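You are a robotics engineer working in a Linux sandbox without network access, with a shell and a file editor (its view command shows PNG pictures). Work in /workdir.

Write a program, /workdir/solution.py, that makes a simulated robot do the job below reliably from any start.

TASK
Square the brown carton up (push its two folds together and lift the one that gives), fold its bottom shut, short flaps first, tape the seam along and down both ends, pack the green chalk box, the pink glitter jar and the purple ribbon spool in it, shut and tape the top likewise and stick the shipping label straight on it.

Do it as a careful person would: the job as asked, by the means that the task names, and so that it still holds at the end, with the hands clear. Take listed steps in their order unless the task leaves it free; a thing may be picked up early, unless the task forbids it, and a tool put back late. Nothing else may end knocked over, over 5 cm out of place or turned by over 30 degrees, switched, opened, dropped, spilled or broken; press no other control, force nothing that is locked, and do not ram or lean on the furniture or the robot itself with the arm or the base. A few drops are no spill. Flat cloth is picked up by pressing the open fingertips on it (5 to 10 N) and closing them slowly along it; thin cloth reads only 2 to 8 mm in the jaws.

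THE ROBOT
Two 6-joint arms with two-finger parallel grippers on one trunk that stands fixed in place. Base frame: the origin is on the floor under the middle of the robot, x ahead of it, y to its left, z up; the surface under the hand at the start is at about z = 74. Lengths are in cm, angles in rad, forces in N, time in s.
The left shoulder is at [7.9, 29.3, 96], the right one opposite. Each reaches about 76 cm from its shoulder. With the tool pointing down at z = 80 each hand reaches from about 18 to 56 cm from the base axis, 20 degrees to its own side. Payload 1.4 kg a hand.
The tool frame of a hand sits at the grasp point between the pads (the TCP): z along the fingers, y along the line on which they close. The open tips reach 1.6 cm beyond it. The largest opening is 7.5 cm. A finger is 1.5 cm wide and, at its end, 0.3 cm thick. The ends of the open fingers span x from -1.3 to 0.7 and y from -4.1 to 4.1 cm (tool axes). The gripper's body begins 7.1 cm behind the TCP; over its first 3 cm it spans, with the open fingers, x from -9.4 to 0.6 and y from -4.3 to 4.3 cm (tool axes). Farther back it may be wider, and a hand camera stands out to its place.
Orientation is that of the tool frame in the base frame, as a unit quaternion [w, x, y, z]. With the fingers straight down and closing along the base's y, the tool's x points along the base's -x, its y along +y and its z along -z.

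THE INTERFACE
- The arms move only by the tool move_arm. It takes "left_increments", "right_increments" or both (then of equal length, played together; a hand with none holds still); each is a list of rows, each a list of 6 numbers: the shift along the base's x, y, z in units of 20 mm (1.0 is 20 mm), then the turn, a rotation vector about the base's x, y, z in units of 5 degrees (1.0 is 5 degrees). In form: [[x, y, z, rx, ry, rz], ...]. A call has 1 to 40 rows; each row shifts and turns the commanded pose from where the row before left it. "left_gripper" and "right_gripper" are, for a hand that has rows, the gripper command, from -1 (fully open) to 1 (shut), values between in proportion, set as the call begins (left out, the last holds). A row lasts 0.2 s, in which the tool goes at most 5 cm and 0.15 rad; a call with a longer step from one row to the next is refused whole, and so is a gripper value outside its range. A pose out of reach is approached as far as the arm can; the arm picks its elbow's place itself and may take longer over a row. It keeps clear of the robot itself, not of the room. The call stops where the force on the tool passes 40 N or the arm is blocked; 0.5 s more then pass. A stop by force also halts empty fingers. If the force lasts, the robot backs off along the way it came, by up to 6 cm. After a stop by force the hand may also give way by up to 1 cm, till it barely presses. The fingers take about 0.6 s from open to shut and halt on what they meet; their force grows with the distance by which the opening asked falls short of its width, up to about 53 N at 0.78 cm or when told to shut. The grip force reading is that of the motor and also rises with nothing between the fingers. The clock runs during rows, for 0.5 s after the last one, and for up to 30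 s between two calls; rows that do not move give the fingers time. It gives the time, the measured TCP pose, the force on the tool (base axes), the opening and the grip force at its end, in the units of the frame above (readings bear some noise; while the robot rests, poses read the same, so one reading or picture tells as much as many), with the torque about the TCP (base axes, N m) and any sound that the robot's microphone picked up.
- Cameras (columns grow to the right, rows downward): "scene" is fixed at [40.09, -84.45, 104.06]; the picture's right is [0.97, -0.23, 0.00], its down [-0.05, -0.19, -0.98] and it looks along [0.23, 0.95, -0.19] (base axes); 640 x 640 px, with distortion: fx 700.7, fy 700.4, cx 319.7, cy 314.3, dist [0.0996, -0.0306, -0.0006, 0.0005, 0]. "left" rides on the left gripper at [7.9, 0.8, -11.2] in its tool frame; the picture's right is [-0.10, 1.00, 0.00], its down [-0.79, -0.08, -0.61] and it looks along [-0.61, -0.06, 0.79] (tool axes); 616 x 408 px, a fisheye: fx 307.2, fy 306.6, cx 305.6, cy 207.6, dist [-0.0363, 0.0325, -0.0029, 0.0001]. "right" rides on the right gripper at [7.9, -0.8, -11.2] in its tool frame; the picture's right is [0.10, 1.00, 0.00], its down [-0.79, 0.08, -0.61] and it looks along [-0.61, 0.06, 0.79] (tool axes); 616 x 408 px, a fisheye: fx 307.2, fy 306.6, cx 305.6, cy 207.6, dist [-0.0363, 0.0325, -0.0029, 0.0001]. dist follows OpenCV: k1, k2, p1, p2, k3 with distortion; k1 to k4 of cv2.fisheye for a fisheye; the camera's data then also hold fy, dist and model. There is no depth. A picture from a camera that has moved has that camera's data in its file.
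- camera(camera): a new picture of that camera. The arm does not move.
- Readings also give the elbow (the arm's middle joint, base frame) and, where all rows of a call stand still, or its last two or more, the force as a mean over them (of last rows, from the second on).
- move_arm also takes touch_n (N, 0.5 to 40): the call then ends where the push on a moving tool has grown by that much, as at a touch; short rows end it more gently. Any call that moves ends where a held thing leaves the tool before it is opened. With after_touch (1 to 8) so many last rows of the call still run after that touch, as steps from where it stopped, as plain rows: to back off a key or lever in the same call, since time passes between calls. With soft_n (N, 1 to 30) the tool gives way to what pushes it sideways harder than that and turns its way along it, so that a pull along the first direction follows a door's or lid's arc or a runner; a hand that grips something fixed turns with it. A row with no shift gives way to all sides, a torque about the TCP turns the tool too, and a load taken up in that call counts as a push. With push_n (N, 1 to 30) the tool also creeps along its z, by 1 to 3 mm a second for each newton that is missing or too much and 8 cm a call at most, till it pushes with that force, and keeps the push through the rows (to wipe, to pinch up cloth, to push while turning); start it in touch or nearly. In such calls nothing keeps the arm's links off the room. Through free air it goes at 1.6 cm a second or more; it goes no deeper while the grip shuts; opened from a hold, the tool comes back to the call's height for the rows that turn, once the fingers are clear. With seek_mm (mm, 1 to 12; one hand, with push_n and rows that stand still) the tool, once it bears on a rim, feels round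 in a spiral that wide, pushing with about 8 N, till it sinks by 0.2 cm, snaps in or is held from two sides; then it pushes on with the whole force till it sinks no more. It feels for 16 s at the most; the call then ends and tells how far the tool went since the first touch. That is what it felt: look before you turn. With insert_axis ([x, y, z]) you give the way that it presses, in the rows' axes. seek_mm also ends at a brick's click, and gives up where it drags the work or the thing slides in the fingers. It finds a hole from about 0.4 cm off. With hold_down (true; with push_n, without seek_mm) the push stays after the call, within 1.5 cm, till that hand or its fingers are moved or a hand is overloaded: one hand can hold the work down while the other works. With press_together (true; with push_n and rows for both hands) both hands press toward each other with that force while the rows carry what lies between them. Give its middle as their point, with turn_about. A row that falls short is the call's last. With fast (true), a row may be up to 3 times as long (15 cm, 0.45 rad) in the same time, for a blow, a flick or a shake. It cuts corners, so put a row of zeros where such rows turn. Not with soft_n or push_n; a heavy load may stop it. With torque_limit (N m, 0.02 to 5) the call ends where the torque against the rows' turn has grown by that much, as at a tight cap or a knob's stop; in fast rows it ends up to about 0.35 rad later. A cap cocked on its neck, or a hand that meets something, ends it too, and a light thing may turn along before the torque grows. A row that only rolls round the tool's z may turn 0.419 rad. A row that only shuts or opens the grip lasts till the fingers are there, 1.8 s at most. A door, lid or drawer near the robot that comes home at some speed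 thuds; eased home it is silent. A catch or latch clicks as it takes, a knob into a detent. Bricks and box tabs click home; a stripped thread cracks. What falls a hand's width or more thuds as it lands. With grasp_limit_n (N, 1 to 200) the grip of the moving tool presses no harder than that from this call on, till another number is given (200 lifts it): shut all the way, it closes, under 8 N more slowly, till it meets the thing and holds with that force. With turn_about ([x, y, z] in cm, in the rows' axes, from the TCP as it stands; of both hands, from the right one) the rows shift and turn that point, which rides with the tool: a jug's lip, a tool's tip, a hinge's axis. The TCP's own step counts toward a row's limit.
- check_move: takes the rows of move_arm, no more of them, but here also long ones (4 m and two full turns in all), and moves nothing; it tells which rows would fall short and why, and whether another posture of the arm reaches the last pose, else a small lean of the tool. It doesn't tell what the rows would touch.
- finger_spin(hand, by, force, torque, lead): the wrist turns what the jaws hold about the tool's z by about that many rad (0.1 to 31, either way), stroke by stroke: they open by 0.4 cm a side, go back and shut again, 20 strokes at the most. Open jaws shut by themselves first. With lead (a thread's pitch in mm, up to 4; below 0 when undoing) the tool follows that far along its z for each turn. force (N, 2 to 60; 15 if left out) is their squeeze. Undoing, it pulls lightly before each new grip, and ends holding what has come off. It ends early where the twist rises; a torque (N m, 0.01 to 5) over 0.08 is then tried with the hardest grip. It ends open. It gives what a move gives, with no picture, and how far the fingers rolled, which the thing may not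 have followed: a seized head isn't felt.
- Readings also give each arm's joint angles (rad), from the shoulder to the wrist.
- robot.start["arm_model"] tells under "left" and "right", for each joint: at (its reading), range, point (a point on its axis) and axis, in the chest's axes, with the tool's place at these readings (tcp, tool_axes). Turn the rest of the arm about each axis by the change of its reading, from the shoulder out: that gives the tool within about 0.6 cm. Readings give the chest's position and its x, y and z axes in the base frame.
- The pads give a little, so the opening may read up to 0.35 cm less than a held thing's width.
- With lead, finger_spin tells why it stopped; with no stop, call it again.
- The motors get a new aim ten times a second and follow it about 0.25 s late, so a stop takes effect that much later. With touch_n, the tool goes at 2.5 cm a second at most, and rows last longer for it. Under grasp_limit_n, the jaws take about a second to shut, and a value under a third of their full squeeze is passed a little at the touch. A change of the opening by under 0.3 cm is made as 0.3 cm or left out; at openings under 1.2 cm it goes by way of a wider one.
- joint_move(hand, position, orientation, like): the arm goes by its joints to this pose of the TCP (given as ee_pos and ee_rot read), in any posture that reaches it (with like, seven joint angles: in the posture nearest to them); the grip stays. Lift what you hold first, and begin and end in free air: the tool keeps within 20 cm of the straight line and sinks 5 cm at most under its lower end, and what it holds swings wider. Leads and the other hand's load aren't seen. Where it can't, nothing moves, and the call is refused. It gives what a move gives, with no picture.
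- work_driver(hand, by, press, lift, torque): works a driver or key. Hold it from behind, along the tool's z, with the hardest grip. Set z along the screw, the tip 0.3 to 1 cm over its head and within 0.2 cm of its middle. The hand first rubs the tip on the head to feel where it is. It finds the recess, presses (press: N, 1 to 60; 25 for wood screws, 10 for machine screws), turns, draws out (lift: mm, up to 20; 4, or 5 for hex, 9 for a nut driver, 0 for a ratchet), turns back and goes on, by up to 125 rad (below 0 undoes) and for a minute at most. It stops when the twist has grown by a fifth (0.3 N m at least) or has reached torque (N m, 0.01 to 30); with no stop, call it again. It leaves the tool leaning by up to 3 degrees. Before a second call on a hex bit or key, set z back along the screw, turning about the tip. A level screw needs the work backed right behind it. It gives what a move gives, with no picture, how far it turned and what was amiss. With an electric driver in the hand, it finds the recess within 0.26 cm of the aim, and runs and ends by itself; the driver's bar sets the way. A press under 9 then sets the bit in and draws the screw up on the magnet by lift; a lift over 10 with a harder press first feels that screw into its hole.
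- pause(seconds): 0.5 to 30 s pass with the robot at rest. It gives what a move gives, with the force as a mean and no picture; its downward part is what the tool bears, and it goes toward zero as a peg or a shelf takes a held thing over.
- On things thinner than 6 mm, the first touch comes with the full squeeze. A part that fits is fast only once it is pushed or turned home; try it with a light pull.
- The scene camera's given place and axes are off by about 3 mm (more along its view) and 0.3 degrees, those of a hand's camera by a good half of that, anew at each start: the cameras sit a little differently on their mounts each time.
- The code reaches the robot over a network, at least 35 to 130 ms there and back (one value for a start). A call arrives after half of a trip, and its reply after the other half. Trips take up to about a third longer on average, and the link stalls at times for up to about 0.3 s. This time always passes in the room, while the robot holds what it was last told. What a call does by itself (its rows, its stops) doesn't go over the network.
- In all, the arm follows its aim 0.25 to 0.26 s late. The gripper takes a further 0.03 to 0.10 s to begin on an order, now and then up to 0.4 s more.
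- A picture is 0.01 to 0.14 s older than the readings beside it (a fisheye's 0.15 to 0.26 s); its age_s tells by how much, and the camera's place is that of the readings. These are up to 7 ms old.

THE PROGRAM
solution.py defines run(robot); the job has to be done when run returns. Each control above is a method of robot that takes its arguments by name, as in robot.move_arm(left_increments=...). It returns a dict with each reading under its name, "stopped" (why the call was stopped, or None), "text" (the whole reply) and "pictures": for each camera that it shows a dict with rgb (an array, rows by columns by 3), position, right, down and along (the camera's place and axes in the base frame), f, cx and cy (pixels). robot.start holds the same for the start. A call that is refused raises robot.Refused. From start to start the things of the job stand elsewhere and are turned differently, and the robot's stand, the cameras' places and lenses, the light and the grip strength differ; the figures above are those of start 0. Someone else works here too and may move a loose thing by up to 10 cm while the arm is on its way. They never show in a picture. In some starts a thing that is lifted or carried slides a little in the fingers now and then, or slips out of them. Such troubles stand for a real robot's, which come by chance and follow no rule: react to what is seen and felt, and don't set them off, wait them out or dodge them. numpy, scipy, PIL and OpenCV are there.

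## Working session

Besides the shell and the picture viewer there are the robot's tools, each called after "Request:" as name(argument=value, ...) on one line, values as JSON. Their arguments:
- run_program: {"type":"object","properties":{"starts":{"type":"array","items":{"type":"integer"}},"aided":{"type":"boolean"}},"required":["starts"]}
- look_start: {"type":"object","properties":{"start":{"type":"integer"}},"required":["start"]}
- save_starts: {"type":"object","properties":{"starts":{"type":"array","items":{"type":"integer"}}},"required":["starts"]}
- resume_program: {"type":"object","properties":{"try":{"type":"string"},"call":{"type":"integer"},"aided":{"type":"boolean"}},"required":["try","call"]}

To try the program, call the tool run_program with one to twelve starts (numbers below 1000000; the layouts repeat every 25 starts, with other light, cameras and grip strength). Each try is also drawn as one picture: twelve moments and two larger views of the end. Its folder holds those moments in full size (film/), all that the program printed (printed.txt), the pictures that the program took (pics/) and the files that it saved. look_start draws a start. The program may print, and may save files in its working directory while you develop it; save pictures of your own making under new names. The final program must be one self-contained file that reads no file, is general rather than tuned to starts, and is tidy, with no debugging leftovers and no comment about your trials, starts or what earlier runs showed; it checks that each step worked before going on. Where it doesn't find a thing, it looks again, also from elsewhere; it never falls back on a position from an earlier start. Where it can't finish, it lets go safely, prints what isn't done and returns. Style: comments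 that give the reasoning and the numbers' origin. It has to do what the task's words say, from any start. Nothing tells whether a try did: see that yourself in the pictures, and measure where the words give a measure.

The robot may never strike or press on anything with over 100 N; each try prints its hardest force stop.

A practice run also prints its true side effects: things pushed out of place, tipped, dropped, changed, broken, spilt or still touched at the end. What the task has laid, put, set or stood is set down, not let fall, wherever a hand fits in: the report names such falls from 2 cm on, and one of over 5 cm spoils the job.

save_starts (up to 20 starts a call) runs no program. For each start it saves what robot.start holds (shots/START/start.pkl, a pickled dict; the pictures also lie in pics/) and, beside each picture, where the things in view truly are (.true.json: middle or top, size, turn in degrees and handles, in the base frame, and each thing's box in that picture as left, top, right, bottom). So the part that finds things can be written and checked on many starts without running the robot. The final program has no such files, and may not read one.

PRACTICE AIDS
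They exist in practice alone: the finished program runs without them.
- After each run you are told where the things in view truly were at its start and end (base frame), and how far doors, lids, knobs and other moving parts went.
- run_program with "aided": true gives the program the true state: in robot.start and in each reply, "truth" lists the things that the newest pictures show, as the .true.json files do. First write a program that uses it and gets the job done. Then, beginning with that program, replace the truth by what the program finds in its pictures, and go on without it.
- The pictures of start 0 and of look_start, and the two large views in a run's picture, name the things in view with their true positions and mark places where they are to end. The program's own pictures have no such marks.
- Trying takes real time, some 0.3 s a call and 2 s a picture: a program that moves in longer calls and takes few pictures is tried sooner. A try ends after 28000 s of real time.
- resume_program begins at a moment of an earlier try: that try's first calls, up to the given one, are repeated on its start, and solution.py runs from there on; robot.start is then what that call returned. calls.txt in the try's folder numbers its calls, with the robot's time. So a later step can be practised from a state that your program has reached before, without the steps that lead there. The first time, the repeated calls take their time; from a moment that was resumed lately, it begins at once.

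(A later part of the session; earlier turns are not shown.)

```bash
cd /workdir; cat src/00_head.py src/10_arm.py
```

```text
"""Square, tape, pack, seal and label a shipping carton with two soft arms."""
from copy import copy
from itertools import islice, product

import cv2
import numpy as np
from scipy.ndimage import gaussian_filter, map_coordinates, maximum_filter, minimum_filter, uniform_filter
from scipy.optimize import least_squares, minimize
from scipy.signal import fftconvolve
from scipy.spatial.distance import cdist
from scipy.spatial.transform import Rotation

TABLE = 74.0  # height of the work top, cm
SIDES = {"left": 1, "right": -1}  # the sign of y on each arm's side
OTHER = {"left": "right", "right": "left"}


class Trouble(Exception):
    """A step did not work."""


class Halted(Trouble):
    """The robot ended a move early: it met something, or lost what it held."""


# ---------------------------------------------------------------- geometry

def vec(*values):
    return np.array(values, float)


X, Y, Z = np.eye(3)
NO_PUSH = np.zeros(3)
DOWN = np.diag([-1.0, 1.0, -1.0])  # fingers down, closing along the base's y


def unit(v):
    v = np.asarray(v, float)
    return v / np.linalg.norm(v)


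def exp(v):
    """Rotation matrix of a rotation vector (rad)."""
    return cv2.Rodrigues(np.asarray(v, float).copy())[0]


def log(R):
    return Rotation.from_matrix(R).as_rotvec()


def rot(axis, degrees):
    return exp(unit(axis) * np.radians(degrees))


def sind(degrees):
    return np.sin(np.radians(degrees))


def cosd(degrees):
    return np.cos(np.radians(degrees))


def heading(v):
    return np.degrees(np.arctan2(v[1], v[0]))


def wrap(degrees, period=360.0):
    return (degrees + period / 2) % period - period / 2


def axes(z, x=None, y=None):
    """Tool orientation with the fingers along z, and x (or y) as near as can be to the one given."""
    z = unit(z)
    if x is not None:
        x = unit(x - z * (x @ z))
        return np.column_stack([x, np.cross(z, x), z])
    y = unit(y - z * (y @ z))
    return np.column_stack([np.cross(y, z), y, z])


class Pose:
    """A frame: origin p and axes R (columns). a @ b chains frames; a(points) maps points."""

    def __init__(self, p=(0, 0, 0), R=np.eye(3)):
        self.p, self.R = np.array(p, float), np.array(R, float)

    def __matmul__(self, other):
        return Pose(self(other.p), self.R @ other.R)

    def __call__(self, points):
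        return np.asarray(points, float) @ self.R.T + self.p

    def __add__(self, shift):
        return Pose(self.p + shift, self.R)

    def inv(self):
        return Pose(-self.R.T @ self.p, self.R.T)

    def turned(self, R, about):
        return Pose(about + R @ (self.p - about), R @ self.R)

    def toward(self, other, t):
        return Pose(self.p + t * (other.p - self.p), exp(t * log(other.R @ self.R.T)) @ self.R)


TIP = vec(-0.1, 0, 1.6)  # middle of the shut fingertips in the tool frame


def tip_at(point, R, tip=TIP):
    """The tool pose that has its fingertips (or another point of it) at point."""
    return Pose(point - R @ tip, R)


def aslant(bearing, lean):
    """Tool axes with the fingers down and the camera's side toward bearing; the hand leans that
    way by lean degrees."""
    out = rot(Z, bearing) @ X
    return axes(-out * sind(lean) - Z * cosd(lean), x=out)


def flat(x, y, yaw, z=TABLE):
    return Pose((x, y, z), rot(Z, yaw))


def numbers_of(pose):
    """x, y and heading of a level frame."""
    return vec(*pose.p[:2], heading(pose.R[:, 0]))


def alike(a, b, cm, degrees):
    return np.linalg.norm(a.p - b.p) < cm and np.degrees(np.linalg.norm(log(a.R @ b.R.T))) < degrees


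# ---------------------------------------------------------------- the arms
# Link lengths and joint ranges are those of robot.start["arm_model"], reduced to
# the six joints that move: turret, shoulder, elbow, wrist pitch, wrist swing, roll.

UPPER, FORE, FORE_BEND = 26.4, np.hypot(24.5, 6.0), np.arctan2(6.0, 24.5)
WRIST, HAND, HAND_SIDE = 7.4, 16.63, 4.4
LOW = vec(-2.583, -1.536, 0.035, -1.536, 0.035, -2.059)
HIGH = vec(3.019, 2.059, 3.054, 1.536, 3.107, 2.059)
AHEAD = np.array([[0, 0, 1.0], [0, 1, 0], [-1, 0, 0]])  # the tool with a straight wrist
# The servos act as springs (N m/rad: force reading against lag) with dry friction
# (N m: lag at rest times stiffness). Both are fed forward.
STIFFNESS = vec(80, 80, 80, 10, 10, 10)
FRICTION = vec(0.33, 1.05, 0.8, 0.105, 0.095, 0.07)
# Beyond the encoders the links bend (rad per N m) and have a little play (rad).
BENDING = np.radians([0.1, 0.11, 0.06, 0.45, 0.45, 0.45])
PLAY = np.radians([0.16, 0.04, 0.04, 0.03, 0.07, 0.0])
CAMERA = vec(7.9, 0, -11.2)  # about where a hand's camera sits in the tool frame


def inverse(side, pose):
    """Joint angles for a tool pose, and how far (rad) they are from any limit (< 0: no reach)."""
    g, R = SIDES[side], pose.R
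    w = pose.p - HAND * R[:, 2] - HAND_SIDE * R[:, 0] - (6, 30 * g, 96)
    turret = np.arctan2(w[1], w[0])
    c, s = np.cos(turret), np.sin(turret)
    M = np.array([[c, s, 0], [-s, c, 0], [0, 0, 1]]) @ R @ AHEAD.T
    swing, roll = np.arcsin(np.clip(M[1, 0], -1, 1)), np.arctan2(-M[1, 2], M[1, 1])
    pitch = (np.arctan2(-M[2, 0], M[0, 0]) + np.pi / 2) % (2 * np.pi) - np.pi / 2
    r, h = np.hypot(w[0], w[1]) - 2 - WRIST * np.cos(pitch), w[2] + WRIST * np.sin(pitch)
    span = np.hypot(r, h)
    bend = np.arccos(np.clip((span ** 2 - UPPER ** 2 - FORE ** 2) / (2 * UPPER * FORE), -1, 1))
    shoulder = np.arctan2(r, h) - np.arctan2(FORE * np.sin(bend), UPPER + FORE * np.cos(bend))
    elbow = bend + FORE_BEND
    q = vec(-g * turret, shoulder, elbow, pitch + np.pi / 2 - shoulder - elbow,
            np.pi / 2 + g * swing, -g * roll)
    return q, min((q - LOW).min(), (HIGH - q).min(), (UPPER + FORE - span) / 10)


def chain(side, q):
    """The tool pose, and a point on each joint's axis and its direction."""
    g = SIDES[side]
    out, across = vec(np.cos(q[0]), -g * np.sin(q[0]), 0), vec(g * np.sin(q[0]), np.cos(q[0]), 0)
    base = vec(6, 30 * g, 96)
    shoulder = base + 2 * out
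    elbow = shoulder + UPPER * (np.sin(q[1]) * out + np.cos(q[1]) * Z)
    lean = q[1] + q[2] - FORE_BEND
    wrist = elbow + FORE * (np.sin(lean) * out + np.cos(lean) * Z)
    lean = q[1] + q[2] + q[3]
    ahead = np.sin(lean) * out + np.cos(lean) * Z
    up = np.cross(ahead, across)
    hub = wrist + WRIST * ahead
    z = np.sin(q[4]) * ahead - g * np.cos(q[4]) * across
    y0 = np.cross(up, z)
    x, y = -np.cos(q[5]) * up - g * np.sin(q[5]) * y0, np.cos(q[5]) * y0 - g * np.sin(q[5]) * up
    pose = Pose(hub + HAND * z + HAND_SIDE * x, np.column_stack([x, y, z]))
    return (pose, np.array([base, shoulder, elbow, wrist, hub, hub]),
            np.array([-g * Z, across, across, across, g * up, -g * z]))


def forward(side, q):
    return chain(side, q)[0]


def torques(side, q, force, point):
    """Joint torques (N m) of a force (N, base axes) at a point of the tool (tool frame)."""
    pose, points, directions = chain(side, q)
    return (np.cross(pose(point) - points, force) * directions).sum(1) / 100


def own_weight(side, q):
    """Joint torques of the arm's own weight; rough masses, as they only scale BENDING."""
    pose, points, directions = chain(side, q)
    places = [points[1:3].mean(0), points[2:4].mean(0), points[3:5].mean(0), points[4],
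              points[4] + 7 * pose.R[:, 2]]
    total = np.zeros(6)
    for carried_by, mass, place in zip((2, 3, 4, 4, 6), (1.4, 1.0, 0.45, 0.35, 0.75), places):
        moment = (np.cross(place - points, -9.81 * mass * Z) * directions).sum(1) / 100
        total[:carried_by] += moment[:carried_by]
    return total


class Arm:
    """One arm: what it is told, where it is meant to be, and how its readings err."""

    def __init__(self, side):
        self.side = side
        self.error = np.zeros(15)  # joint zeros (rad), hand mount (cm, rad), arm's foot (cm)
        self.told = None  # the robot's commanded pose
        self.aim = None  # where the tool is truly meant to be
        self.read = None  # joint readings at the last reply
        self.way = np.zeros(6)  # way in which each joint last went, -1 to 1
        self.trim = np.zeros(6)  # what settling has added to the joint commands
        self.weight, self.weight_at = 0.0, np.zeros(3)  # N, and its place in the tool frame
        self.holds = None  # the name of what the hand carries, and the grip on it
        self.held = np.zeros((0, 4))  # balls (tool frame) round that
        self.push, self.push_at = np.zeros(3), TIP  # force that the tool is to exert

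    def load(self, q, push):
        return (torques(self.side, q, -self.weight * Z, self.weight_at)
                - torques(self.side, q, push, self.push_at))

    def flex(self, q, push):
        return BENDING * (own_weight(self.side, q) + self.load(q, push)) - PLAY * self.way

    def true_pose(self, q, flex, error=None):
        e = self.error if error is None else error
        return forward(self.side, q + e[:6] + flex) @ Pose(e[6:9], exp(e[9:12])) + e[12:]

    def where(self):
        return self.true_pose(self.read, self.flex(self.read, self.push))

    def joints(self, pose, push=None):
        """The readings at which the tool is truly at pose, and their margin to the limits."""
        e = self.error
        q, margin = inverse(self.side, (pose + -e[12:]) @ Pose(e[6:9], exp(e[9:12])).inv())
        reach = margin if q[2] < FORE_BEND + 0.6 else 1.0
        q = q - e[:6] - self.flex(q, self.push if push is None else push)
        return q, min(reach, (q - LOW).min(), (HIGH - q).min())

    def command(self, q, push):
        """Joint commands that hold the readings q against friction and load."""
        return q + self.trim + (FRICTION * self.way - self.load(q, push)) / STIFFNESS


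class Rig:
    """Moves both arms in true coordinates."""

    def __init__(self, robot):
        self.robot = robot
        self.arms = {side: Arm(side) for side in SIDES}
        self.things = {}  # name -> where each thing was last seen or put
        self.room = {}  # name -> the block that it takes up
        self.greys = {}  # camera -> the table's colour in its last picture
        self.scene_error = Pose()  # where the fixed camera is, from where it is said to be
        self.take(robot.start)
        for side, arm in self.arms.items():
            arm.told, arm.aim = self.reading(side), arm.where()

    def reading(self, side):
        w, x, y, z = self.reply[side + "_ee_rot"]
        return Pose(self.reply[side + "_ee_pos"], Rotation.from_quat([x, y, z, w]).as_matrix())

    def take(self, reply):
        self.reply = reply
        for side, arm in self.arms.items():
            arm.read = inverse(side, self.reading(side))[0]

    def where(self, side):
        return self.arms[side].where()

    def aim(self, side):
        return self.arms[side].aim

    def gap(self, side):
        return self.reply[side + "_finger_gap"]

    def margin(self, side, pose):
        return self.arms[side].joints(pose)[1]

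    def play(self, paths, gaps=None, pushes=None, rest=0, **options):
        """Runs paths (side -> a pose for each row). gaps: jaw openings, cm. pushes: forces that
        the tools are to exert by the last row."""
        count = max(len(path) for path in paths.values())
        told = {}
        for side, path in paths.items():
            arm = self.arms[side]
            first, last = arm.push, np.asarray((pushes or {}).get(side, arm.push), float)
            before, told[side] = arm.joints(arm.aim)[0], []
            for k in range(count + rest):
                push = first + (last - first) * min(1, (k + 1) / count)
                q = arm.joints(path[min(k, len(path) - 1)], push)[0]
                arm.way = np.clip(arm.way + (q - before) / 0.002, -1, 1)
                before = q
                told[side].append(forward(side, np.clip(arm.command(q, push), LOW + 0.015, HIGH - 0.015)))
            arm.aim, arm.push = path[-1], last
        self.send(told, gaps, **options)

    def send(self, told, gaps=None, **options):
        rows = {side: [] for side in told}
        for poses in zip(*told.values()):
            steps = {}
            for side, pose in zip(told, poses):
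                arm = self.arms[side]
                steps[side] = np.r_[pose.p - arm.told.p, log(pose.R @ arm.told.R.T)]
                arm.told = pose
            # A row may go 5 cm and 0.15 rad at most; longer ones are split.
            parts = max(int(max(np.linalg.norm(s[:3]) / 4.9, np.linalg.norm(s[3:]) / 0.148)) + 1
                        for s in steps.values())
            for side, step in steps.items():
                rows[side] += [(np.r_[step[:3] / 2, np.degrees(step[3:]) / 5] / parts).tolist()] * parts
        for first in range(0, len(rows[side]), 40):
            call = dict(options)
            for side in told:
                call[side + "_increments"] = rows[side][first:first + 40]
                if gaps and gaps.get(side) is not None:
                    call[side + "_gripper"] = float(np.clip(1 - 2 * gaps[side] / 7.5, -1, 1))
            self.take(self.robot.move_arm(**call))
            why = self.reply["stopped"] or " ".join(
                str(text) for name, text in self.reply.items() if "out of reach" in name)
            if why:
                # The robot has moved its commanded pose back to the tool.
                for side in told:
                    arm = self.arms[side]
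                    arm.told, arm.trim, arm.way = self.reading(side), np.zeros(6), np.zeros(6)
                    arm.aim = arm.where()
                raise Halted(why)

    def line(self, side, *poses, speed=2.0, spin=0.1, start=None):
        """Straight path through poses, at speed cm and spin rad a row."""
        path, a = [], start or self.aim(side)
        for b in poses:
            n = int(np.ceil(max(np.linalg.norm(b.p - a.p) / speed, np.linalg.norm(log(b.R @ a.R.T)) / spin, 1)))
            path += [a.toward(b, k / n) for k in range(1, n + 1)]
            a = b
        return path

    def swing(self, side, pose, speed=3.5, spin=0.13, start=None):
        """Path on which the joints turn evenly: it never leaves their ranges."""
        a, b = inverse(side, start or self.aim(side))[0], inverse(side, pose)[0]
        fine = [forward(side, a + (b - a) * t) for t in np.linspace(0, 1, 9)]
        n = 8 * max(max(np.linalg.norm(v.p - u.p) / speed, np.linalg.norm(log(v.R @ u.R.T)) / spin)
                    for u, v in zip(fine, fine[1:]))
        n = max(1, int(np.ceil(n)))
        return [forward(side, a + (b - a) * k / n) for k in range(1, n)] + [pose]

    def go(self, side, *poses, speed=2.0, spin=0.1, gap=None, push=None, **options):
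        self.play({side: self.line(side, *poses, speed=speed, spin=spin)}, {side: gap},
                         None if push is None else {side: push}, **options)

    def shift(self, side, by, **options):
        self.go(side, self.aim(side) + np.asarray(by, float), **options)

    def grip(self, side, gap, **options):
        self.play({side: [self.aim(side)]}, {side: gap}, rest=2, **options)

    def lag(self, side, point=TIP):
        """How far a point of the tool is from where it is meant to be."""
        return self.where(side)(point) - self.aim(side)(point)

    def settle(self, *sides, within=0.12, point=TIP, tries=3):
        """In free air: trims the joint commands till the tools are where they are meant to be."""
        for _ in range(tries):
            told = {}
            for side in sides:
                if np.linalg.norm(self.lag(side, point)) > within:
                    arm = self.arms[side]
                    q = arm.joints(arm.aim)[0]
                    miss = q - arm.read
                    way = np.where(np.abs(miss) > 0.0015, np.sign(miss), arm.way)
                    # A joint that must go on is told to go farther; one that must turn back
                    # has its friction fed the other way, and keeps half of what it overshot.
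                    arm.trim += np.where(np.abs(miss) > 0.0015, np.where(way * arm.way > 0, 1.0, 0.3), 0) * miss
                    arm.way = way
                    told[side] = [forward(side, np.clip(arm.command(q, arm.push), LOW + 0.015, HIGH - 0.015))] * 2
            if not told:
                break
            self.send(told)

    def look(self, name):
        """A picture, with a hand camera's place made good by the arm's calibration."""
        picture = self.robot.camera(camera=name)["pictures"][name]
        view = View(picture, self.arms.get(name), self.reading(name) if name in SIDES else None)
        if name not in SIDES:
            view.pose = view.pose @ self.scene_error
        for side, arm in self.arms.items():
            hand = placed(self.where(side), hand_balls(self.gap(side)))
            links, count = arm_balls(side, arm.read, np.zeros((0, 4))), len(FINGER_BALLS)
            view.hide([hand[:count], hand[count:2 * count], hand[2 * count:2 * count + 9], placed(self.where(side), arm.held)])
            if side != name:
                view.hide([hand[2 * count:], links[:3], links[2:9], links[8:]])
        view.balance(self.greys.get(name))
        self.greys[name] = view.grey
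        return view
```

```bash
cd /workdir; cat src/15_room.py src/20_view.py src/22_fit.py
```

```text
# ---------------------------------------------------------------- keeping clear
# Arms are clouds of balls (x, y, z, radius), measured on pictures of one hand taken by the
# other; everything else is a block: a pose and half sizes.

PALM_BALLS = np.array([(x, y, -7.4, 1.9) for x in (-0.8, -4.3, -7.8) for y in (-2.9, 0, 2.9)]
                      + [(-4.4, 0, z, 3.1) for z in (-10.5, -13.5, -16.5)]
                      + [(-7.5, 0, -10, 2.0), (1, 0, -12.5, 1), (3.5, 0, -12.5, 1), (6, 0, -12.5, 1), (8.7, 0, -12.2, 2.0)])
FINGER_BALLS = np.array([(0.2, 0.1, 1.1, 0.5), (-0.8, 0.1, 1.1, 0.5), (-0.1, 0.3, -0.3, 0.85), (-1.5, 0.3, -0.3, 0.85),
                         (-0.4, 0.7, -2.2, 1.2), (-2.6, 0.7, -2.2, 1.2), (-0.6, 1.2, -5, 1.5), (-3, 1.2, -4.7, 1.5),
                         (-5.6, 1.2, -5.3, 1.5), (-8.1, 1.2, -6, 1.5)])
# The slab that carries both arms, with the margin that the robot keeps from it, their turrets and the table.
FIXED = {"stand": (Pose((2, 0, 86.5)), vec(12.7, 42, 3.5)), "table": (Pose((60, 0, TABLE - 20)), vec(40, 99, 20)),
         **{side + " turret": (Pose((7, 30 * g, 95)), vec(7, 7, 7)) for side, g in SIDES.items()}}


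def hand_balls(gap):
    finger = FINGER_BALLS + (0, gap / 2, 0, 0)
    return np.vstack([finger, finger * (1, -1, 1, 1), PALM_BALLS])


def placed(pose, balls):
    return np.column_stack([pose(balls[:, :3]), balls[:, 3]])


def arm_balls(side, q, hand):
    """The hand's balls (tool frame) and those of the wrist, forearm and upper arm, placed."""
    pose, points, _ = chain(side, q)
    links = [np.linspace(points[k], points[k - 1], n) for k, n in ((4, 3), (3, 7), (2, 6))]
    links = np.vstack([links[0], links[1][1:], links[2][1:-1]])
    return np.vstack([placed(pose, hand), np.column_stack([links, np.full(len(links), 4.0)])])


def to_block(balls, pose, half):
    beyond = np.abs((balls[:, :3] - pose.p) @ pose.R) - half
    return (np.linalg.norm(np.maximum(beyond, 0), axis=1) + np.minimum(beyond.max(1), 0) - balls[:, 3]).min()


def to_balls(a, b):
    return (cdist(a[:, :3], b[:, :3]) - a[:, 3:] - b[:, 3]).min()


def clearances(rig, side, gap=None, ignore=()):
    """A function of the joint angles: the distances from that arm to the other and to each block."""
    def balls(side, gap):
        return np.vstack([hand_balls(max(rig.gap(side), gap or 0)), rig.arms[side].held])

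    other = OTHER[side]
    hand, there = balls(side, gap), arm_balls(other, inverse(other, rig.aim(other))[0], balls(other, 0))
    blocks = [block for name, block in {**FIXED, **rig.room}.items() if name not in ignore]

    def distances(q):
        here = arm_balls(side, q, hand)
        # The wrist stays well ahead of the turret's axis and of the robot: else the posture flips.
        wrist = here[len(hand):len(hand) + 3, :2] - (6, 30 * SIDES[side])
        ahead = min((wrist @ (np.cos(q[0]), -SIDES[side] * np.sin(q[0]))).min() - 9, wrist[0, 0])
        arms = min(to_balls(here, there), to_balls(here[:len(hand)], here[-4:])) - 1
        return np.array([ahead, arms] + [to_block(here[:-4], *block) for block in blocks])

    return distances


def route(distances, first, last, raised):
    """Joint angles to pass on a free way: straight, else over the top by way of the raised
    postures (one list for each end), else where two random trees meet."""
    # 2 cm covers the lag of the soft arms; an end that is nearer to something sets its own bound.
    least = np.minimum(2.0, np.minimum(distances(first), distances(last)) - 0.2)

    def free(a, b):
        parts = np.linspace(0, 1, int(np.abs(b - a).max() / 0.05) + 2)[1:]
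        return all((distances(a + (b - a) * t) >= least).all() for t in np.r_[parts[::-4], parts])

    trees = [[[end]] + [[end, q] for q in ups if free(end, q)] for end, ups in zip((first, last), raised)]
    ways = sorted((a + b[::-1] for a in trees[0] for b in trees[1]), key=lambda way: np.abs(np.diff(way, axis=0)).sum())
    for way in ways:
        if all(free(a, b) for a, b in zip(way, way[1:])):
            return way[1:]
    random = np.random.default_rng(0)
    for k in range(2000):
        mine, others = trees[k % 2], trees[1 - k % 2]
        branch = mine[random.integers(len(mine))]
        q = branch[-1] + random.normal(0, (0.15, 0.2, 0.2, 0.25, 0.25, 0.25)) + 0.15 * (others[0][0] - branch[-1])
        q = np.clip(q, LOW + 0.12, HIGH - 0.12)
        if q[2] < FORE_BEND + 0.3 or not free(branch[-1], q):
            continue
        mine.append(branch + [q])
        near = min(others, key=lambda b: np.abs(b[-1] - q).max())
        if free(q, near[-1]):
            way = (mine[-1] + near[::-1])[::1 if k % 2 == 0 else -1]
            kept, i = [], 0
            while i < len(way) - 1:
                i = next(j for j in range(len(way) - 1, i, -1) if j == i + 1 or free(way[i], way[j]))
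                kept.append(way[i])
            return kept
    raise Trouble("found no free way for an arm")


def eased(rig, side, pose):
    """pose, leaning toward the shoulder as far as the wrist needs: high up it cannot point down."""
    across = np.cross(pose.p - (6, 30 * SIDES[side], 0), Z)
    leans = (pose.turned(rot(across, angle), pose.p) for angle in range(0, 60, 2))
    return next((lean for lean in leans if rig.margin(side, lean) > 0.08), pose)


def ease(rig, side, poses, gap=7.5, ignore=()):
    """How comfortably an arm takes all these poses: the least of its distance from things (cm)
    and its joints' margin (tenths of a rad)."""
    least = 10 * min(rig.margin(side, pose) for pose in poses)
    if least > 0:
        distances = clearances(rig, side, gap, ignore)
        least = min(least, *(distances(inverse(side, pose)[0]).min() for pose in poses))
    return least


def rise(rig, side, by, **options):
    rig.go(side, *[eased(rig, side, rig.aim(side) + h * Z) for h in np.linspace(0, by, int(by / 3) + 2)[1:]], **options)


def travel(rig, side, pose, gap=None, rest=0, speed=3.2):
    """Takes one hand to pose through free air."""
    def raised(pose):
        q = inverse(side, pose)[0]
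        ups = [inverse(side, pose + rise * Z) for rise in (4, 8, 14, 20)]
        return [up for up, margin in ups if margin > 0.1] + [q - (0, tilt, 0, 0, 0, 0) for tilt in (0.25, 0.5)]

    here, path = rig.aim(side), []
    rig.arms[side].trim = np.zeros(6)  # it held for the last posture only
    for q in route(clearances(rig, side, gap), inverse(side, here)[0], inverse(side, pose)[0], (raised(here), raised(pose))):
        path += rig.swing(side, forward(side, q), speed=speed, start=path[-1] if path else here)
    rig.play({side: path}, {side: gap}, rest=rest)


# ---------------------------------------------------------------- pictures

# Colours as (log R/G, log B/G) against the grey table, which takes out the light and the
# camera's cast, and the angle (degrees) by which a pixel's hue may differ. Read off pictures.
TINTS = {"card": (0.21, -0.31, 12), "floor": (0.11, -0.38, 25), "orange": (0.42, -0.8, 12), "blue": (-0.47, 0.42, 20),
         "green": (-0.6, -0.27, 20), "purple": (0.25, 0.48, 20), "pink": (0.14, 0.05, 28), "slate": (-0.08, 0.12, 35)}


class View:
    """A picture and its camera: projection both ways, and where each colour is."""

    def __init__(self, picture, arm=None, reading=None):
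        self.rgb = np.asarray(picture["rgb"])[..., :3]
        self.focal = vec(picture["f"], picture.get("fy", picture["f"]))
        self.centre = vec(picture["cx"], picture["cy"])
        self.dist = np.array(picture.get("dist", np.zeros(5)), float)
        self.fisheye = picture.get("model") == "fisheye"
        self.pose = Pose(picture["position"], np.column_stack([picture[k] for k in ("right", "down", "along")]))
        self.arm = arm
        if arm is not None:
            self.mount = reading.inv() @ self.pose
            self.q, self.flex = arm.read, arm.flex(arm.read, arm.push)
            self.pose = self.placed(arm.error)
        self.hidden = np.zeros(self.rgb.shape[:2], np.uint8)
        self.tints = {}

    def placed(self, error):
        return self.arm.true_pose(self.q, self.flex, error) @ self.mount

    def project(self, points, pose=None):
        pose = pose or self.pose
        local, k = (np.atleast_2d(points) - pose.p) @ pose.R, self.dist
        if self.fisheye:
            r = np.hypot(local[:, 0], local[:, 1]) + 1e-9
            t = np.minimum(np.arctan2(r, local[:, 2]), 1.6)
            xy = local[:, :2] * (t * np.polyval([k[3], k[2], k[1], k[0], 1], t * t) / r)[:, None]
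        else:
            xy = np.clip(local[:, :2] / np.maximum(local[:, 2:], 1e-3), -1.2, 1.2)
            a, b = xy.T
            r2 = a * a + b * b
            xy = xy * np.polyval([k[4], k[1], k[0], 1], r2)[:, None] + np.column_stack(
                [2 * k[2] * a * b + k[3] * (r2 + 2 * a * a), k[2] * (r2 + 2 * b * b) + 2 * k[3] * a * b])
        return xy * self.focal + self.centre

    def sample(self, channel, points):
        """A channel's values where points appear; nil outside the picture."""
        return map_coordinates(channel, self.project(points).T[::-1], order=1)

    def hide(self, groups):
        """Marks what the arms cover. groups: lists of balls, each list a convex piece."""
        for balls in groups:
            rays = balls[:, :3] - self.pose.p
            far = np.linalg.norm(rays, axis=1)
            seen = (rays @ self.pose.R[:, 2] > 0.3 * far) & (far > balls[:, 3] + 1)
            if seen.any():
                radii = self.focal[0] * np.tan(np.arcsin(balls[seen, 3] / far[seen]).clip(0, 0.8))
                rims = self.project(balls[seen, :3])[:, None] + radii[:, None, None] * circle(1, 0, 12)[:, :2]
                cv2.fillConvexPoly(self.hidden, cv2.convexHull(rims.reshape(-1, 2).astype(np.int32)), 1)

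    def balance(self, last):
        """Measures colours against the table's, or against last where too little of it is in view."""
        rgb = gaussian_filter(self.rgb.astype(np.float32), (0.7, 0.7, 0)) + 3
        spots = table_grid(vec(35, -60), vec(65, 25), 1.0).reshape(-1, 3)
        seen = np.column_stack([self.sample(rgb[..., k] * (1 - self.hidden), spots) for k in range(3)])
        seen = seen[(seen.min(1) > 60) & (seen.max(1) < (1.35 if last is None else 1.12) * (seen / (1 if last is None else last / last[1])).min(1))]
        self.grey = last
        if len(seen) > 300 or last is None:
            self.grey = np.median(seen[seen[:, 1] > 0.7 * np.percentile(seen[:, 1], 80)], 0) if len(seen) else np.full(3, 140.0)
        rgb /= self.grey
        self.light, self.chroma = rgb[..., 1], np.log(rgb[..., ::2] / rgb[..., 1:2])

    def tint(self, name):
        """For each pixel: 1 where it has that colour, -1 where it has another, 0 where one cannot tell."""
        if name not in self.tints:
            strength = np.linalg.norm(self.chroma, axis=2)
            if name == "white":  # 1.5 times as bright as the table and more; the closing fills in print
                score = 6 * (cv2.morphologyEx(self.light, cv2.MORPH_CLOSE, np.ones((5, 5))) - 1.25 - strength)
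            elif name == "table":
                score = np.minimum(25 * (0.09 - strength), 6 * np.minimum(self.light - 0.45, 1.3 - self.light))
            else:
                *colour, spread = TINTS[name]
                along, across = (self.chroma @ np.array([colour, (-colour[1], colour[0])]).T / np.dot(colour, colour)).transpose(2, 0, 1)
                off = np.degrees(np.abs(np.arctan2(across, along)))
                score = np.minimum(4 * along - (3 if name == "orange" else 2), 3 * (1 - off / spread))
                if name == "slate":
                    score = np.minimum(score, 8 * (0.7 - self.light))
            black = (self.light < 0.5) & (strength < 0.09) | (self.light < 0.1)  # grippers, print, the lens's rim
            self.tints[name] = np.where(black | (self.hidden > 0), 0, np.clip(score, -1, 1)).astype(np.float32)
        return self.tints[name]

    def edges(self, channel, points, outward, along, reach, least):
        """For points on a model's edges: the pixel within reach px where channel drops most
        on the way out, the edge's normal in the picture, and whether the drop is over least."""
        pixels = self.project(points)
        tangent = self.project(points + 0.1 * along) - pixels
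        normal = tangent[:, ::-1] * (1, -1) / (np.linalg.norm(tangent, axis=1)[:, None] + 1e-9)
        normal *= np.sign(((self.project(points + 0.1 * outward) - pixels) * normal).sum(1))[:, None]
        t = np.arange(-reach - 2, reach + 2.01, 0.5)
        track = pixels[:, None] + normal[:, None] * t[None, :, None]
        values = map_coordinates(channel, [track[..., 1], track[..., 0]], order=1, cval=np.nan)
        drop = np.nan_to_num(values[:, :-4] - values[:, 4:])
        i, rows = np.clip(drop.argmax(1), 1, drop.shape[1] - 2), np.arange(len(points))
        a, b, c = drop[rows, i - 1], drop[rows, i], drop[rows, i + 1]
        offset = t[i + 2] + 0.5 * np.clip((a - c) / (2 * (a - 2 * b + c) - 1e-9), -1, 1)
        return pixels + normal * offset[:, None], normal, b > least

    def brown(self):
        """Red less blue: high on card, about nil on the grey table and on the card's dark edges."""
        rgb = self.rgb.astype(np.float32)
        return gaussian_filter(rgb[..., 0] - rgb[..., 2], 0.7)


def sample_edges(segments, spacing=0.7):
    """(start, end, outward) segments as points with their outward and along directions."""
    points, outward, along = [], [], []
    for a, b, out in segments:
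        a, b = np.asarray(a, float), np.asarray(b, float)
        for t in np.linspace(0, 1, int(np.linalg.norm(b - a) / spacing) + 2):
            points.append(a + t * (b - a))
            outward.append(out)
            along.append(unit(b - a))
    return np.array(points), np.array(outward, float), np.array(along)


def table_grid(low, high, step, z=TABLE):
    """Points on a level, as an array by x and y."""
    x, y = np.meshgrid(np.arange(low[0], high[0], step), np.arange(low[1], high[1], step), indexing="ij")
    return np.stack([x, y, np.full_like(x, z)], axis=2)


def circle(radius, z, count=24):
    turn = np.linspace(0, 360, count, endpoint=False)
    return np.column_stack([radius * cosd(turn), radius * sind(turn), np.full(count, z)])


# ---------------------------------------------------------------- fitting models to pictures
# A model is a list of convex parts, (corner points, colour), the nearer ones last.

class Patch:
    """The part of a picture round a thing, redrawn as a pinhole camera aimed at it would see it,
    so that straight edges are straight."""

    def __init__(self, view, centre, radius):
        ray = centre - view.pose.p
        half = np.tan(np.arcsin(min(radius / np.linalg.norm(ray), 0.75)))
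        self.view, self.pose = view, Pose(view.pose.p, axes(ray, x=view.pose.R[:, 0]))
        self.size = int(np.clip(2 * half * view.focal[0], 150, 330))
        self.focal = self.size / 2 / half
        u, v = np.meshgrid(*[(np.arange(self.size) - self.size / 2) / self.focal] * 2)
        source = view.project(self.pose(np.column_stack([u.ravel(), v.ravel(), np.ones(u.size)])))
        self.source, self.tints = source.reshape(self.size, self.size, 2).astype(np.float32), {}

    def tint(self, name):
        if name not in self.tints:
            self.tints[name] = cv2.remap(self.view.tint(name), self.source, None, cv2.INTER_LINEAR)
        return self.tints[name]

    def masks(self, parts):
        """For each colour, the pixels in which the model shows it."""
        colours = list({colour for _, colour in parts})
        canvas = np.zeros((self.size, self.size), np.uint8)
        for points, colour in parts:
            local = (points - self.pose.p) @ self.pose.R
            pixels = local[:, :2] / np.maximum(local[:, 2:], 2) * self.focal + self.size / 2
            cv2.fillConvexPoly(canvas, cv2.convexHull((16 * pixels).astype(np.int32)), colours.index(colour) + 1, shift=4)
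        return {colour: (canvas == k + 1).view(np.uint8) for k, colour in enumerate(colours) if colour}

    def evidence(self, parts):
        return sum(cv2.mean(self.tint(colour), mask)[0] * cv2.countNonZero(mask) for colour, mask in self.masks(parts).items())


def agreement(patches, parts):
    """Of all pixels that have a colour in the model or in the pictures, the share that has it in both."""
    both = either = 0
    for patch in patches:
        masks = patch.masks(parts)
        near = cv2.dilate(sum(masks.values()), np.ones((patch.size // 10,) * 2, np.uint8)) > 0
        for colour, mask in masks.items():
            tint = patch.tint(colour)
            both += ((tint > 0) & (mask > 0)).sum()
            either += ((tint > 0) & near | (tint < 0) & (mask > 0)).sum()
    return both / (either + 100)


def fit(patches, model, guesses, steps):
    """The numbers for which model(*numbers) best covers its colours, and how well it then agrees.
    Every guess is improved a little, the best one to the end."""
    def improve(start, scale, tries):
        found = minimize(lambda u: -sum(patch.evidence(model(*u * steps)) for patch in patches), start, method="Nelder-Mead",
                         options={"initial_simplex": start + scale * np.vstack([0 * start, np.eye(len(start))]),
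                                  "maxfev": tries * len(start), "xatol": 0.01, "fatol": np.inf})
        return found.fun, found.x

    best = min((improve(np.divide(guess, steps), 1, 15) for guess in guesses), key=lambda found: found[0])[1]
    for scale in (-1, 0.3):
        best = improve(best, scale, 40)[1]
    return best * steps, agreement(patches, model(*best * steps))


def patches_of(views, centre, radius, count=4):
    """Patches from the nearest views that show centre and much of what is round it."""
    spots = centre + np.vstack([circle(0.2 * radius, 0, 8), circle(0.5 * radius, 0, 8)])
    shown = {view: view.sample(1.0 - view.hidden, spots).mean() for view in views}
    views = sorted((view for view in views if shown[view] > 0.4), key=lambda view: np.linalg.norm(view.pose.p - centre) / shown[view] ** 2)
    return [Patch(view, centre, radius) for view in views[:count]]


def colour_map(views, colour, grid):
    """The mean evidence of a colour on a grid of points, over the views that see each."""
    seen = np.array([view.sample(view.tint(colour), grid.reshape(-1, 3)) for view in views])
    return (seen.sum(0) / (np.abs(seen).sum(0) + 0.3)).reshape(grid.shape[:2])


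def peaks(grid, score, apart, least):
    """The grid points, best first, that have the highest score within apart steps."""
    found = np.argwhere((score == maximum_filter(score, int(apart))) & (score > least))
    return [(grid[i, j], score[i, j]) for i, j in sorted(found, key=lambda peak: -score[tuple(peak)])]


def blots(views, colour, z, size, area):
    """The three likeliest places where a blot of a colour and about that size lies on a level."""
    step = min(1.0, size / 12)
    grid = table_grid(*area, step, z)
    score = gaussian_filter(np.maximum(colour_map(views, colour, grid), 0), size / 3 / step, mode="constant")
    return [place for place, _ in peaks(grid, score, size / step, max(0.02, 0.3 * score.max()))[:3]]


def rims(views, radius, z, area):
    """The places where a level circle of that radius follows edges in the views, light on dark
    or dark on light, each with the share of the circle that does."""
    step = 0.12  # a pixel at the usual distance
    grid, reach = table_grid(*area, step, z), int(radius / step) + 3
    offsets = step * (np.arange(-reach, reach + 1)[:, None] + 1j * np.arange(-reach, reach + 1))
    ring = np.exp(-((np.abs(offsets) - radius) / step) ** 2)
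    ring /= ring.sum()
    # Doubled angles make the sense of an edge immaterial.
    normals, total, weight = ring * np.exp(-2j * np.angle(offsets)), 0, 0.3
    for view in views:
        light, seen = (view.sample(channel, grid.reshape(-1, 3)).reshape(grid.shape[:2]) for channel in (view.light, 1.0 - view.hidden))
        along_x, along_y = np.gradient(gaussian_filter(np.log(light + 0.05), 0.8))
        # A step of 3 % in brightness, about the grain's height, counts half.
        edges = (along_x + 1j * along_y) ** 2 / (along_x ** 2 + along_y ** 2 + 0.012 ** 2) * (minimum_filter(seen, 5) > 0.99)
        # Pictures taken from different postures agree to about 0.3 cm.
        score = fftconvolve(edges, normals, "same").real
        total = total + 0.2 * score + 0.8 * maximum_filter(score, 3 if len(views) < 3 else 7).clip(0)
        weight = weight + fftconvolve(seen, ring, "same")
    return peaks(grid, gaussian_filter(total / weight, 1.5), radius / step, 0.2)[:8]
```

```bash
cd /workdir; cat src/25_shapes.py src/28_look.py src/30_calib.py
```

```text
# ---------------------------------------------------------------- the things on the table
# Each has its origin on the table; the sizes (cm) are measured in calibrated pictures.

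def cuboid(low, high):
    return np.array([(x, y, z) for x in (low[0], high[0]) for y in (low[1], high[1]) for z in (low[2], high[2])], float)


def drum(radius, low, high):
    return np.vstack([circle(radius, low), circle(radius, high)])


ITEMS = {"chalk box": vec(8.8, 5.2, 2.4), "glitter jar": vec(4.6, 4.6, 3.6), "ribbon spool": vec(5.2, 5.2, 2.8)}
LABEL = cuboid((-5, -3.1, 7.5), (5, 3.1, 7.5))
SHAPES = {
    "flat carton": [(cuboid((-16.7, -12, 0.5), (16.7, 12, 1.1)), "card")],
    "gun": [(drum(5.5, 0.5, 5.3) + (-10.5, 6.2, 0), "orange"), (circle(3.75, 5.3) + (-10.5, 6.2, 0), "blue"),
            (cuboid((-29.8, 2.3, 1.3), (-17, 4.4, 4.5)), "blue")],
    "chalk box": [(cuboid((-4.4, -2.6, 0), (4.4, 2.6, 2.4)), "green"), (cuboid((-3.9, -2.1, 2.4), (3.9, 2.1, 2.4)), None)],
    "feeder": [(cuboid((-1.4, -6, 0), (9.2, 6, 7.3)), "slate"), (LABEL, "white")],  # under the label's middle, x away from the robot
    "leaflet": [(np.array([(x, y, z) for x, z in ((0, 0), (13.4, 26.5)) for y in (-21, 21)]), "white")],
}
# To search for each: a colour of it, that colour's middle in its frame and width, and headings to try.
CLUES = {"flat carton": ("card", (0, 0, 1), 24, (0, 45, 90, 135)), "gun": ("orange", (-10.5, 6.2, 4.5), 10, range(0, 360, 30)),
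         "chalk box": ("green", (0, 0, 1.8), 7, (0, 45, 90, 135)), "feeder": ("slate", (4, 0, 5), 12, (-40, 0, 40)),
         "leaflet": ("white", (3, 0, 6), 24, (0,))}
# The block that each takes up, in its own frame.
BLOCKS = {"flat carton": (Pose((0, 0, 0.65)), vec(17, 12.1, 0.65)), "gun": (Pose((-14.2, 5.1, 2.9)), vec(15.7, 6.6, 2.9)),
          "feeder": (Pose((2.1, 0, 3.8)), vec(7.2, 6, 3.8)), "leaflet": (Pose((7.6, 0, 12.8), rot(Y, 26.8)), vec(1, 21, 15)),
          **{name: (Pose(size[2] / 2 * Z), size / 2) for name, size in ITEMS.items()}}
TABLE_HALF = vec(35, 60)
EVERYWHERE = vec(20, -90), vec(95, 45)


def posed(pose, parts):
    return [(pose(points), colour) for points, colour in parts]


def refine(views, name, guesses):
    """The pose, near the guesses, in which a thing's shape fits the views best, and how well."""
    points = np.vstack([points for points, _ in SHAPES[name]])
    middle = (points.min(0) + points.max(0)) / 2
    centres = np.array([guess(middle) for guess in guesses])
    radius = 1.1 * np.linalg.norm(points - middle, axis=1).max() + 2 + np.ptp(centres, axis=0).max() / 2
    patches = patches_of(views, centres.mean(0), radius)
    if not patches:
        return guesses[0], 0.0

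    def pose(x, y, yaw):
        return flat(x, y, yaw) @ Pose(-middle * (1, 1, 0))

    numbers, quality = fit(patches, lambda *numbers: posed(pose(*numbers), SHAPES[name]),
                           [numbers_of(guess @ Pose(middle)) for guess in guesses],
                           vec(radius / 8, radius / 8, 10))
    return pose(*numbers), quality


def search_round(views, name, area, taken):
    """The jar is nearly as grey as the table, so both round things are found by the rim of their
    top. The spool's has a purple ring (log B/G over 0.1), the jar's no colour at all."""
    radius = ITEMS[name][0] / 2
    for place, share in rims(views, radius, TABLE + ITEMS[name][2], area):
        top = place + np.vstack([circle(part * radius, 0) for part in (0.2, 0.5, 0.72, 0.8, 0.88)])
        hues = [[view.sample(view.chroma[..., k], top) for k in (0, 1)] for view in views if view.sample(1.0 - view.hidden, top).mean() > 0.6]
        if hues and all(to_block(vec(*place, 1)[None], *block) > 0 for block in taken):
            purple, colourful = np.median([(np.percentile(hue[1], 85), np.percentile(np.abs(hue), 85)) for hue in hues], 0)
            if purple > 0.06 if name == "ribbon spool" else purple < 0.05 and colourful < 0.12:
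                return flat(*place[:2], 0), share
    return None, 0.0


def search(views, name, area=EVERYWHERE, taken=()):
    """Looks for a thing all over an area, but not in the blocks that are taken by others.
    Returns its pose and how well it fits there."""
    if name not in SHAPES:
        return search_round(views, name, area, taken)
    colour, middle, size, headings = CLUES[name]
    found = [refine(views, name, [flat(*place[:2], yaw) @ Pose(vec(-1, -1, 0) * middle) for yaw in headings])
             for place in blots(views, colour, TABLE + middle[2], size, area)]
    return max(found, key=lambda found: found[1], default=(None, 0.0))


def search_table(views):
    """The frame in the middle of the table top: where a rectangle of its size covers most grey."""
    grid, found = table_grid(vec(0, -130), vec(130, 90), 1.0), []
    for yaw in range(-6, 7):
        turned = grid @ rot(Z, yaw).T
        cover = uniform_filter(colour_map(views, "table", turned), (2 * TABLE_HALF).astype(int) - 1, mode="constant")
        found.append((cover.max(), *turned[np.unravel_index(cover.argmax(), cover.shape)][:2], yaw))
    return flat(*max(found)[1:])


# ---------------------------------------------------------------- looking for things

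PARK = {side: Pose((27, 52 * g, 99), rot(Y, -20) @ DOWN) for side, g in SIDES.items()}
GAZE = unit((-0.34, 0, 0.94))  # a line of sight (tool axes) that passes clear over the fingers


def vantages(rig, side, target, distances, tilts, through=()):
    """Joint angles, line of sight and tool pose of the ways in which a hand's camera can look at
    target from those distances and angles to the vertical, unhindered but by the blocks in through."""
    blocks = [block for name, block in rig.room.items() if name not in through]
    clear, found = clearances(rig, side), []
    for distance, tilt, bearing in product(distances, tilts, range(0, 360, 30)):
        ray = rot(Z, bearing) @ vec(sind(tilt), 0, -cosd(tilt))
        sight = np.array([(*target - back * ray, 1.0) for back in np.arange(3, distance, 1.5)])
        if all(to_block(sight, *block) > 0 for block in blocks):
            for roll in range(0, 360, 30):
                pose = tip_at(target - distance * ray, rot(ray, roll) @ axes(ray, x=X) @ axes(GAZE, x=X).T, CAMERA)
                q, margin = inverse(side, pose)
                if margin > 0.17 and clear(q).min() > 2:
                    found.append((q, ray, pose))
    return found


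def look_from(rig, side, pose):
    travel(rig, side, pose, rest=2)
    return rig.look(side)


def outlooks(rig, side, target, distances=(24, 32, 42), tilts=(10, 30, 50), through=()):
    """Pictures of target, one after the other, each from the handiest place not yet tried."""
    options = vantages(rig, side, target, distances, tilts, through)
    while options:
        _, ray, pose = min(options, key=lambda option: np.abs(option[0] - rig.arms[side].read).sum())
        options = [option for option in options if option[1] @ ray < cosd(25)]
        yield look_from(rig, side, pose)


def block_at(name, pose):
    return pose @ BLOCKS[name][0], BLOCKS[name][1]


def put(rig, name, pose):
    rig.things[name], rig.room[name] = pose, block_at(name, pose)


def recognise(rig, views, name, area=EVERYWHERE):
    """Notes a thing's place if the views show it. A true fit agrees in 60 to 80 % of the pixels
    or of the rim (print and glare take the rest), a chance one in under 35 %."""
    pose, quality = search(views, name, area, [block for other, block in rig.room.items() if other != name])
    note("  sees", name, pose and numbers_of(pose), quality, len(views))  # DEV
    if quality > 0.4:
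        if name in ("flat carton", "chalk box") and name in rig.things and pose.R[:, 0] @ rig.things[name].R[:, 0] < 0:
            pose = pose @ Pose(R=rot(Z, 180))  # their outlines look the same from both ends
        put(rig, name, pose)
    return quality > 0.4


def find(rig, name, side):
    """Looks for a thing round its last place, then all over the table."""
    if name in rig.things:
        middle, views = rig.things[name](CLUES[name][1] if name in CLUES else 2 * Z), []
        for view in islice(outlooks(rig, side, middle, through=[name]), 4):
            views.append(view)
            if len(views) > 1 and recognise(rig, views, name, (middle[:2] - 16, middle[:2] + 16)):
                return rig.things[name]
    views = []
    for side, g in SIDES.items():
        park(rig, OTHER[side])
        for x, y in product((40, 60), (5, 30, 55)):
            views += islice(outlooks(rig, side, vec(x, g * y - 15, TABLE + 3), through=["unseen"]), 1)
    if not recognise(rig, views, name):
        raise Trouble(f"the {name} is not to be found")
    return rig.things[name]


def park(rig, side):
    if not alike(rig.aim(side), PARK[side], 3, 10):
        travel(rig, side, PARK[side])


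def close_in(rig, side, name, choose, gap, hover=6.0):
    """Takes the open hand over a thing and looks once more, as someone may have moved it
    meanwhile. choose(thing's pose) gives the grip in its frame. Returns its pose and the grip."""
    for _ in range(4):
        before = rig.things[name]
        grip = choose(before)
        travel(rig, side, eased(rig, side, before @ grip + hover * Z), gap=gap, rest=2)
        view = rig.look(side)
        if name in SHAPES:
            now, quality = refine([view], name, [before])
        else:
            now, quality = search([view], name, (before.p[:2] - 5, before.p[:2] + 5))
        note("  hover", name, now and numbers_of(before.inv() @ now), quality)  # DEV
        if quality > 0.35 and alike(now, before, 1.5, 8):
            put(rig, name, now)
            return now, grip
        if alike(find(rig, name, side), before, 0.7, 4):
            travel(rig, side, eased(rig, side, before @ grip + hover * Z), gap=gap)
            return rig.things[name], grip
    raise Trouble(f"the {name} does not stay in its place")


# ---------------------------------------------------------------- the flat carton
# Frame: origin on the table under its middle, x from the raised fold (where the long wall
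# lies on top) to the low fold, y along the folds. Sizes are fitted to its outline in pictures.

def flat_outline(slots):
    """Edges of the flat carton's upper face, which slopes from 1.25 cm to 0.76 at the low fold."""
    segments = [((-17, -4.5, 1.25), (-17, 4.5, 1.25), -X), ((17, -4.2, 0.76), (17, 4.2, 0.76), X)]
    for g in (1, -1):
        segments += [((-16.2, 12.12 * g, 1.25), (2.2, 12.12 * g, 1.25), g * Y),
                     ((3.8, 11.8 * g, 1.23), (16.1, 11.8 * g, 0.79), g * Y),
                     ((-16.67, 5.6 * g, 1.25), (-16.67, 11.6 * g, 1.25), -X),
                     ((16.62, 5.4 * g, 0.77), (16.62, 11.3 * g, 0.77), X)]
        if slots:
            segments += [((2.65, 5.8 * g, 1.25), (2.65, 11.2 * g, 1.25), X),
                         ((3.28, 5.8 * g, 1.24), (3.28, 11.2 * g, 1.24), -X)]
    return sample_edges(segments)


def match_flat(view, carton):
    """Finds the flat carton's outline in one picture, letting the camera move freely about the
    tool. Returns model points, their pixels and the edges' normals, or None."""
    channel, first = view.brown(), view.pose
    pivot, move = first(vec(0, 0, 13)), np.zeros(6)

    def moved(m):
        return first.turned(exp(m[3:]), pivot) + m[:3]

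    for reach in (35, 20, 10, 4, 2.5, 2):
        points, outward, along = flat_outline(reach < 5)
        view.pose = moved(move)
        pixels, normals, ok = view.edges(channel, carton(points), outward @ carton.R.T, along @ carton.R.T, reach, 12)
        view.pose = first
        if ok.sum() < 40:
            return None
        points, pixels, normals = points[ok], pixels[ok], normals[ok]

        def misses(m):
            off = ((view.project(carton(points), moved(m)) - pixels) * normals).sum(1)
            return np.r_[off, m[:3] * 0.3, m[3:] * 3]

        move = least_squares(misses, move, loss="cauchy", f_scale=max(0.5, reach / 5), max_nfev=12).x
    close = np.abs(misses(move)[:-6]) < 1.0
    return (points[close], pixels[close], normals[close]) if close.sum() > 90 else None


def calibrate(rig, carton, matches):
    """Fits both arms' errors and the carton's place to all pictures of it at once. Returns
    whether that worked."""
    # How far each unknown is expected to be off: joint zeros, hand mount, the arm's foot;
    # then the fixed camera (3 mm and 0.3 degrees by its data sheet).
    arm_spread = np.r_[np.radians([1, 1.5, 1.5, 3, 2, 2]), [0.3] * 3, np.radians([0.5] * 3), [0.25] * 3]
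    spread = np.r_[arm_spread, arm_spread, [0.3] * 3, np.radians([0.3] * 3)]

    def misses(u):
        e, place, out = u[:36] * spread, flat(*u[36:]), [u[:36] * 2.5]
        for view, (points, pixels, normals) in matches:
            if view.arm is None:
                pose = view.pose @ Pose(e[30:33], exp(e[33:]))
            else:
                pose = view.placed(e[:15] if view.arm.side == "left" else e[15:30])
            out.append(((view.project(place(points), pose) - pixels) * normals).sum(1) * 0.5)
        return np.concatenate(out)

    u = least_squares(misses, np.r_[np.zeros(36), numbers_of(carton)], max_nfev=10).x
    note("calibration", len(matches), 2 * np.median(np.abs(misses(u)[36:])), u[36:])  # DEV
    if 2 * np.median(np.abs(misses(u)[36:])) > 1.0:
        return False
    for side, error in zip(SIDES, (u[:30] * spread[:30]).reshape(2, 15)):
        arm = rig.arms[side]
        q = arm.joints(arm.aim)[0]
        arm.error = error
        arm.aim = arm.true_pose(q, arm.flex(q, arm.push))
    rig.scene_error = Pose(u[30:33] * spread[30:33], exp(u[33:36] * spread[33:]))
    put(rig, "flat carton", flat(*u[36:]))
    return True


def survey(rig):
    """Calibrates both arms on the flat carton, and finds everything in the same pictures."""
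    # Till the table has been seen, the arms stay 10 cm above it and short of its far side.
    rig.room = {"unseen": (Pose((60, 0, TABLE)), vec(40, 99, 8)), "far side": (Pose((83, 0, TABLE)), vec(20, 99, 28))}
    views = [rig.look(side) for side in SIDES]
    rig.play({side: rig.swing(side, PARK[side]) for side in SIDES})
    for _ in range(3):
        views.append(rig.look("scene"))
        if not recognise(rig, views, "flat carton"):
            find(rig, "flat carton", "right")
        carton = rig.things["flat carton"]
        for side in ("right", "left"):
            # Eight postures with the joints set as differently as can be, visited nearest first.
            options = vantages(rig, side, carton.p, (30, 38, 46), (10, 30, 50), ("unseen", "flat carton"))
            spread, chosen = vec(2, 1, 1, 1, 1, 0.6), options[:1]
            for _ in range(min(8, len(options)) - 1):
                chosen.append(max(options, key=lambda a: min(np.linalg.norm((a[0] - b[0]) * spread) for b in chosen)))
            while chosen:
                nearest = np.argmin([np.abs(q - rig.arms[side].read).max() for q, _, _ in chosen])
                views.append(look_from(rig, side, chosen.pop(nearest)[2]))
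            park(rig, side)
        views.append(rig.look("scene"))
        if calibrated(rig, carton, views):
            break
        views = []
    else:
        raise Trouble("the arms could not be calibrated")
    take_stock(rig, views)
    dump_views('survey.pkl', views, carton=carton, truth=rig.robot.ever)  # DEV


def calibrated(rig, carton, views):
    """Whether all views agree to a pixel after calibration; they don't if the carton was moved."""
    # Only the slots between the flaps tell its two ends apart.
    options = [(turned, [(view, match) for view in views if (match := match_flat(view, turned))])
               for turned in (carton, carton @ Pose(R=rot(Z, 180)))]
    carton, matches = max(options, key=lambda option: sum(len(match[0]) for _, match in option[1]))
    if len(matches) < 0.7 * len(views) or not calibrate(rig, carton, matches):
        return False
    for view in views:
        view.pose = view.placed(view.arm.error) if view.arm else view.pose @ rig.scene_error
    return True


def take_stock(rig, views):
    rig.things["table"] = search_table(views)
    unknown = {name: rig.room.pop(name) for name in ("unseen", "far side")}
    for name in ("leaflet", "feeder", "gun", "chalk box", "ribbon spool", "glitter jar"):
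        if not recognise(rig, views, name):
            rig.room.update(unknown)
            find(rig, name, "left")
            rig.room = {name: block for name, block in rig.room.items() if name not in unknown}
```

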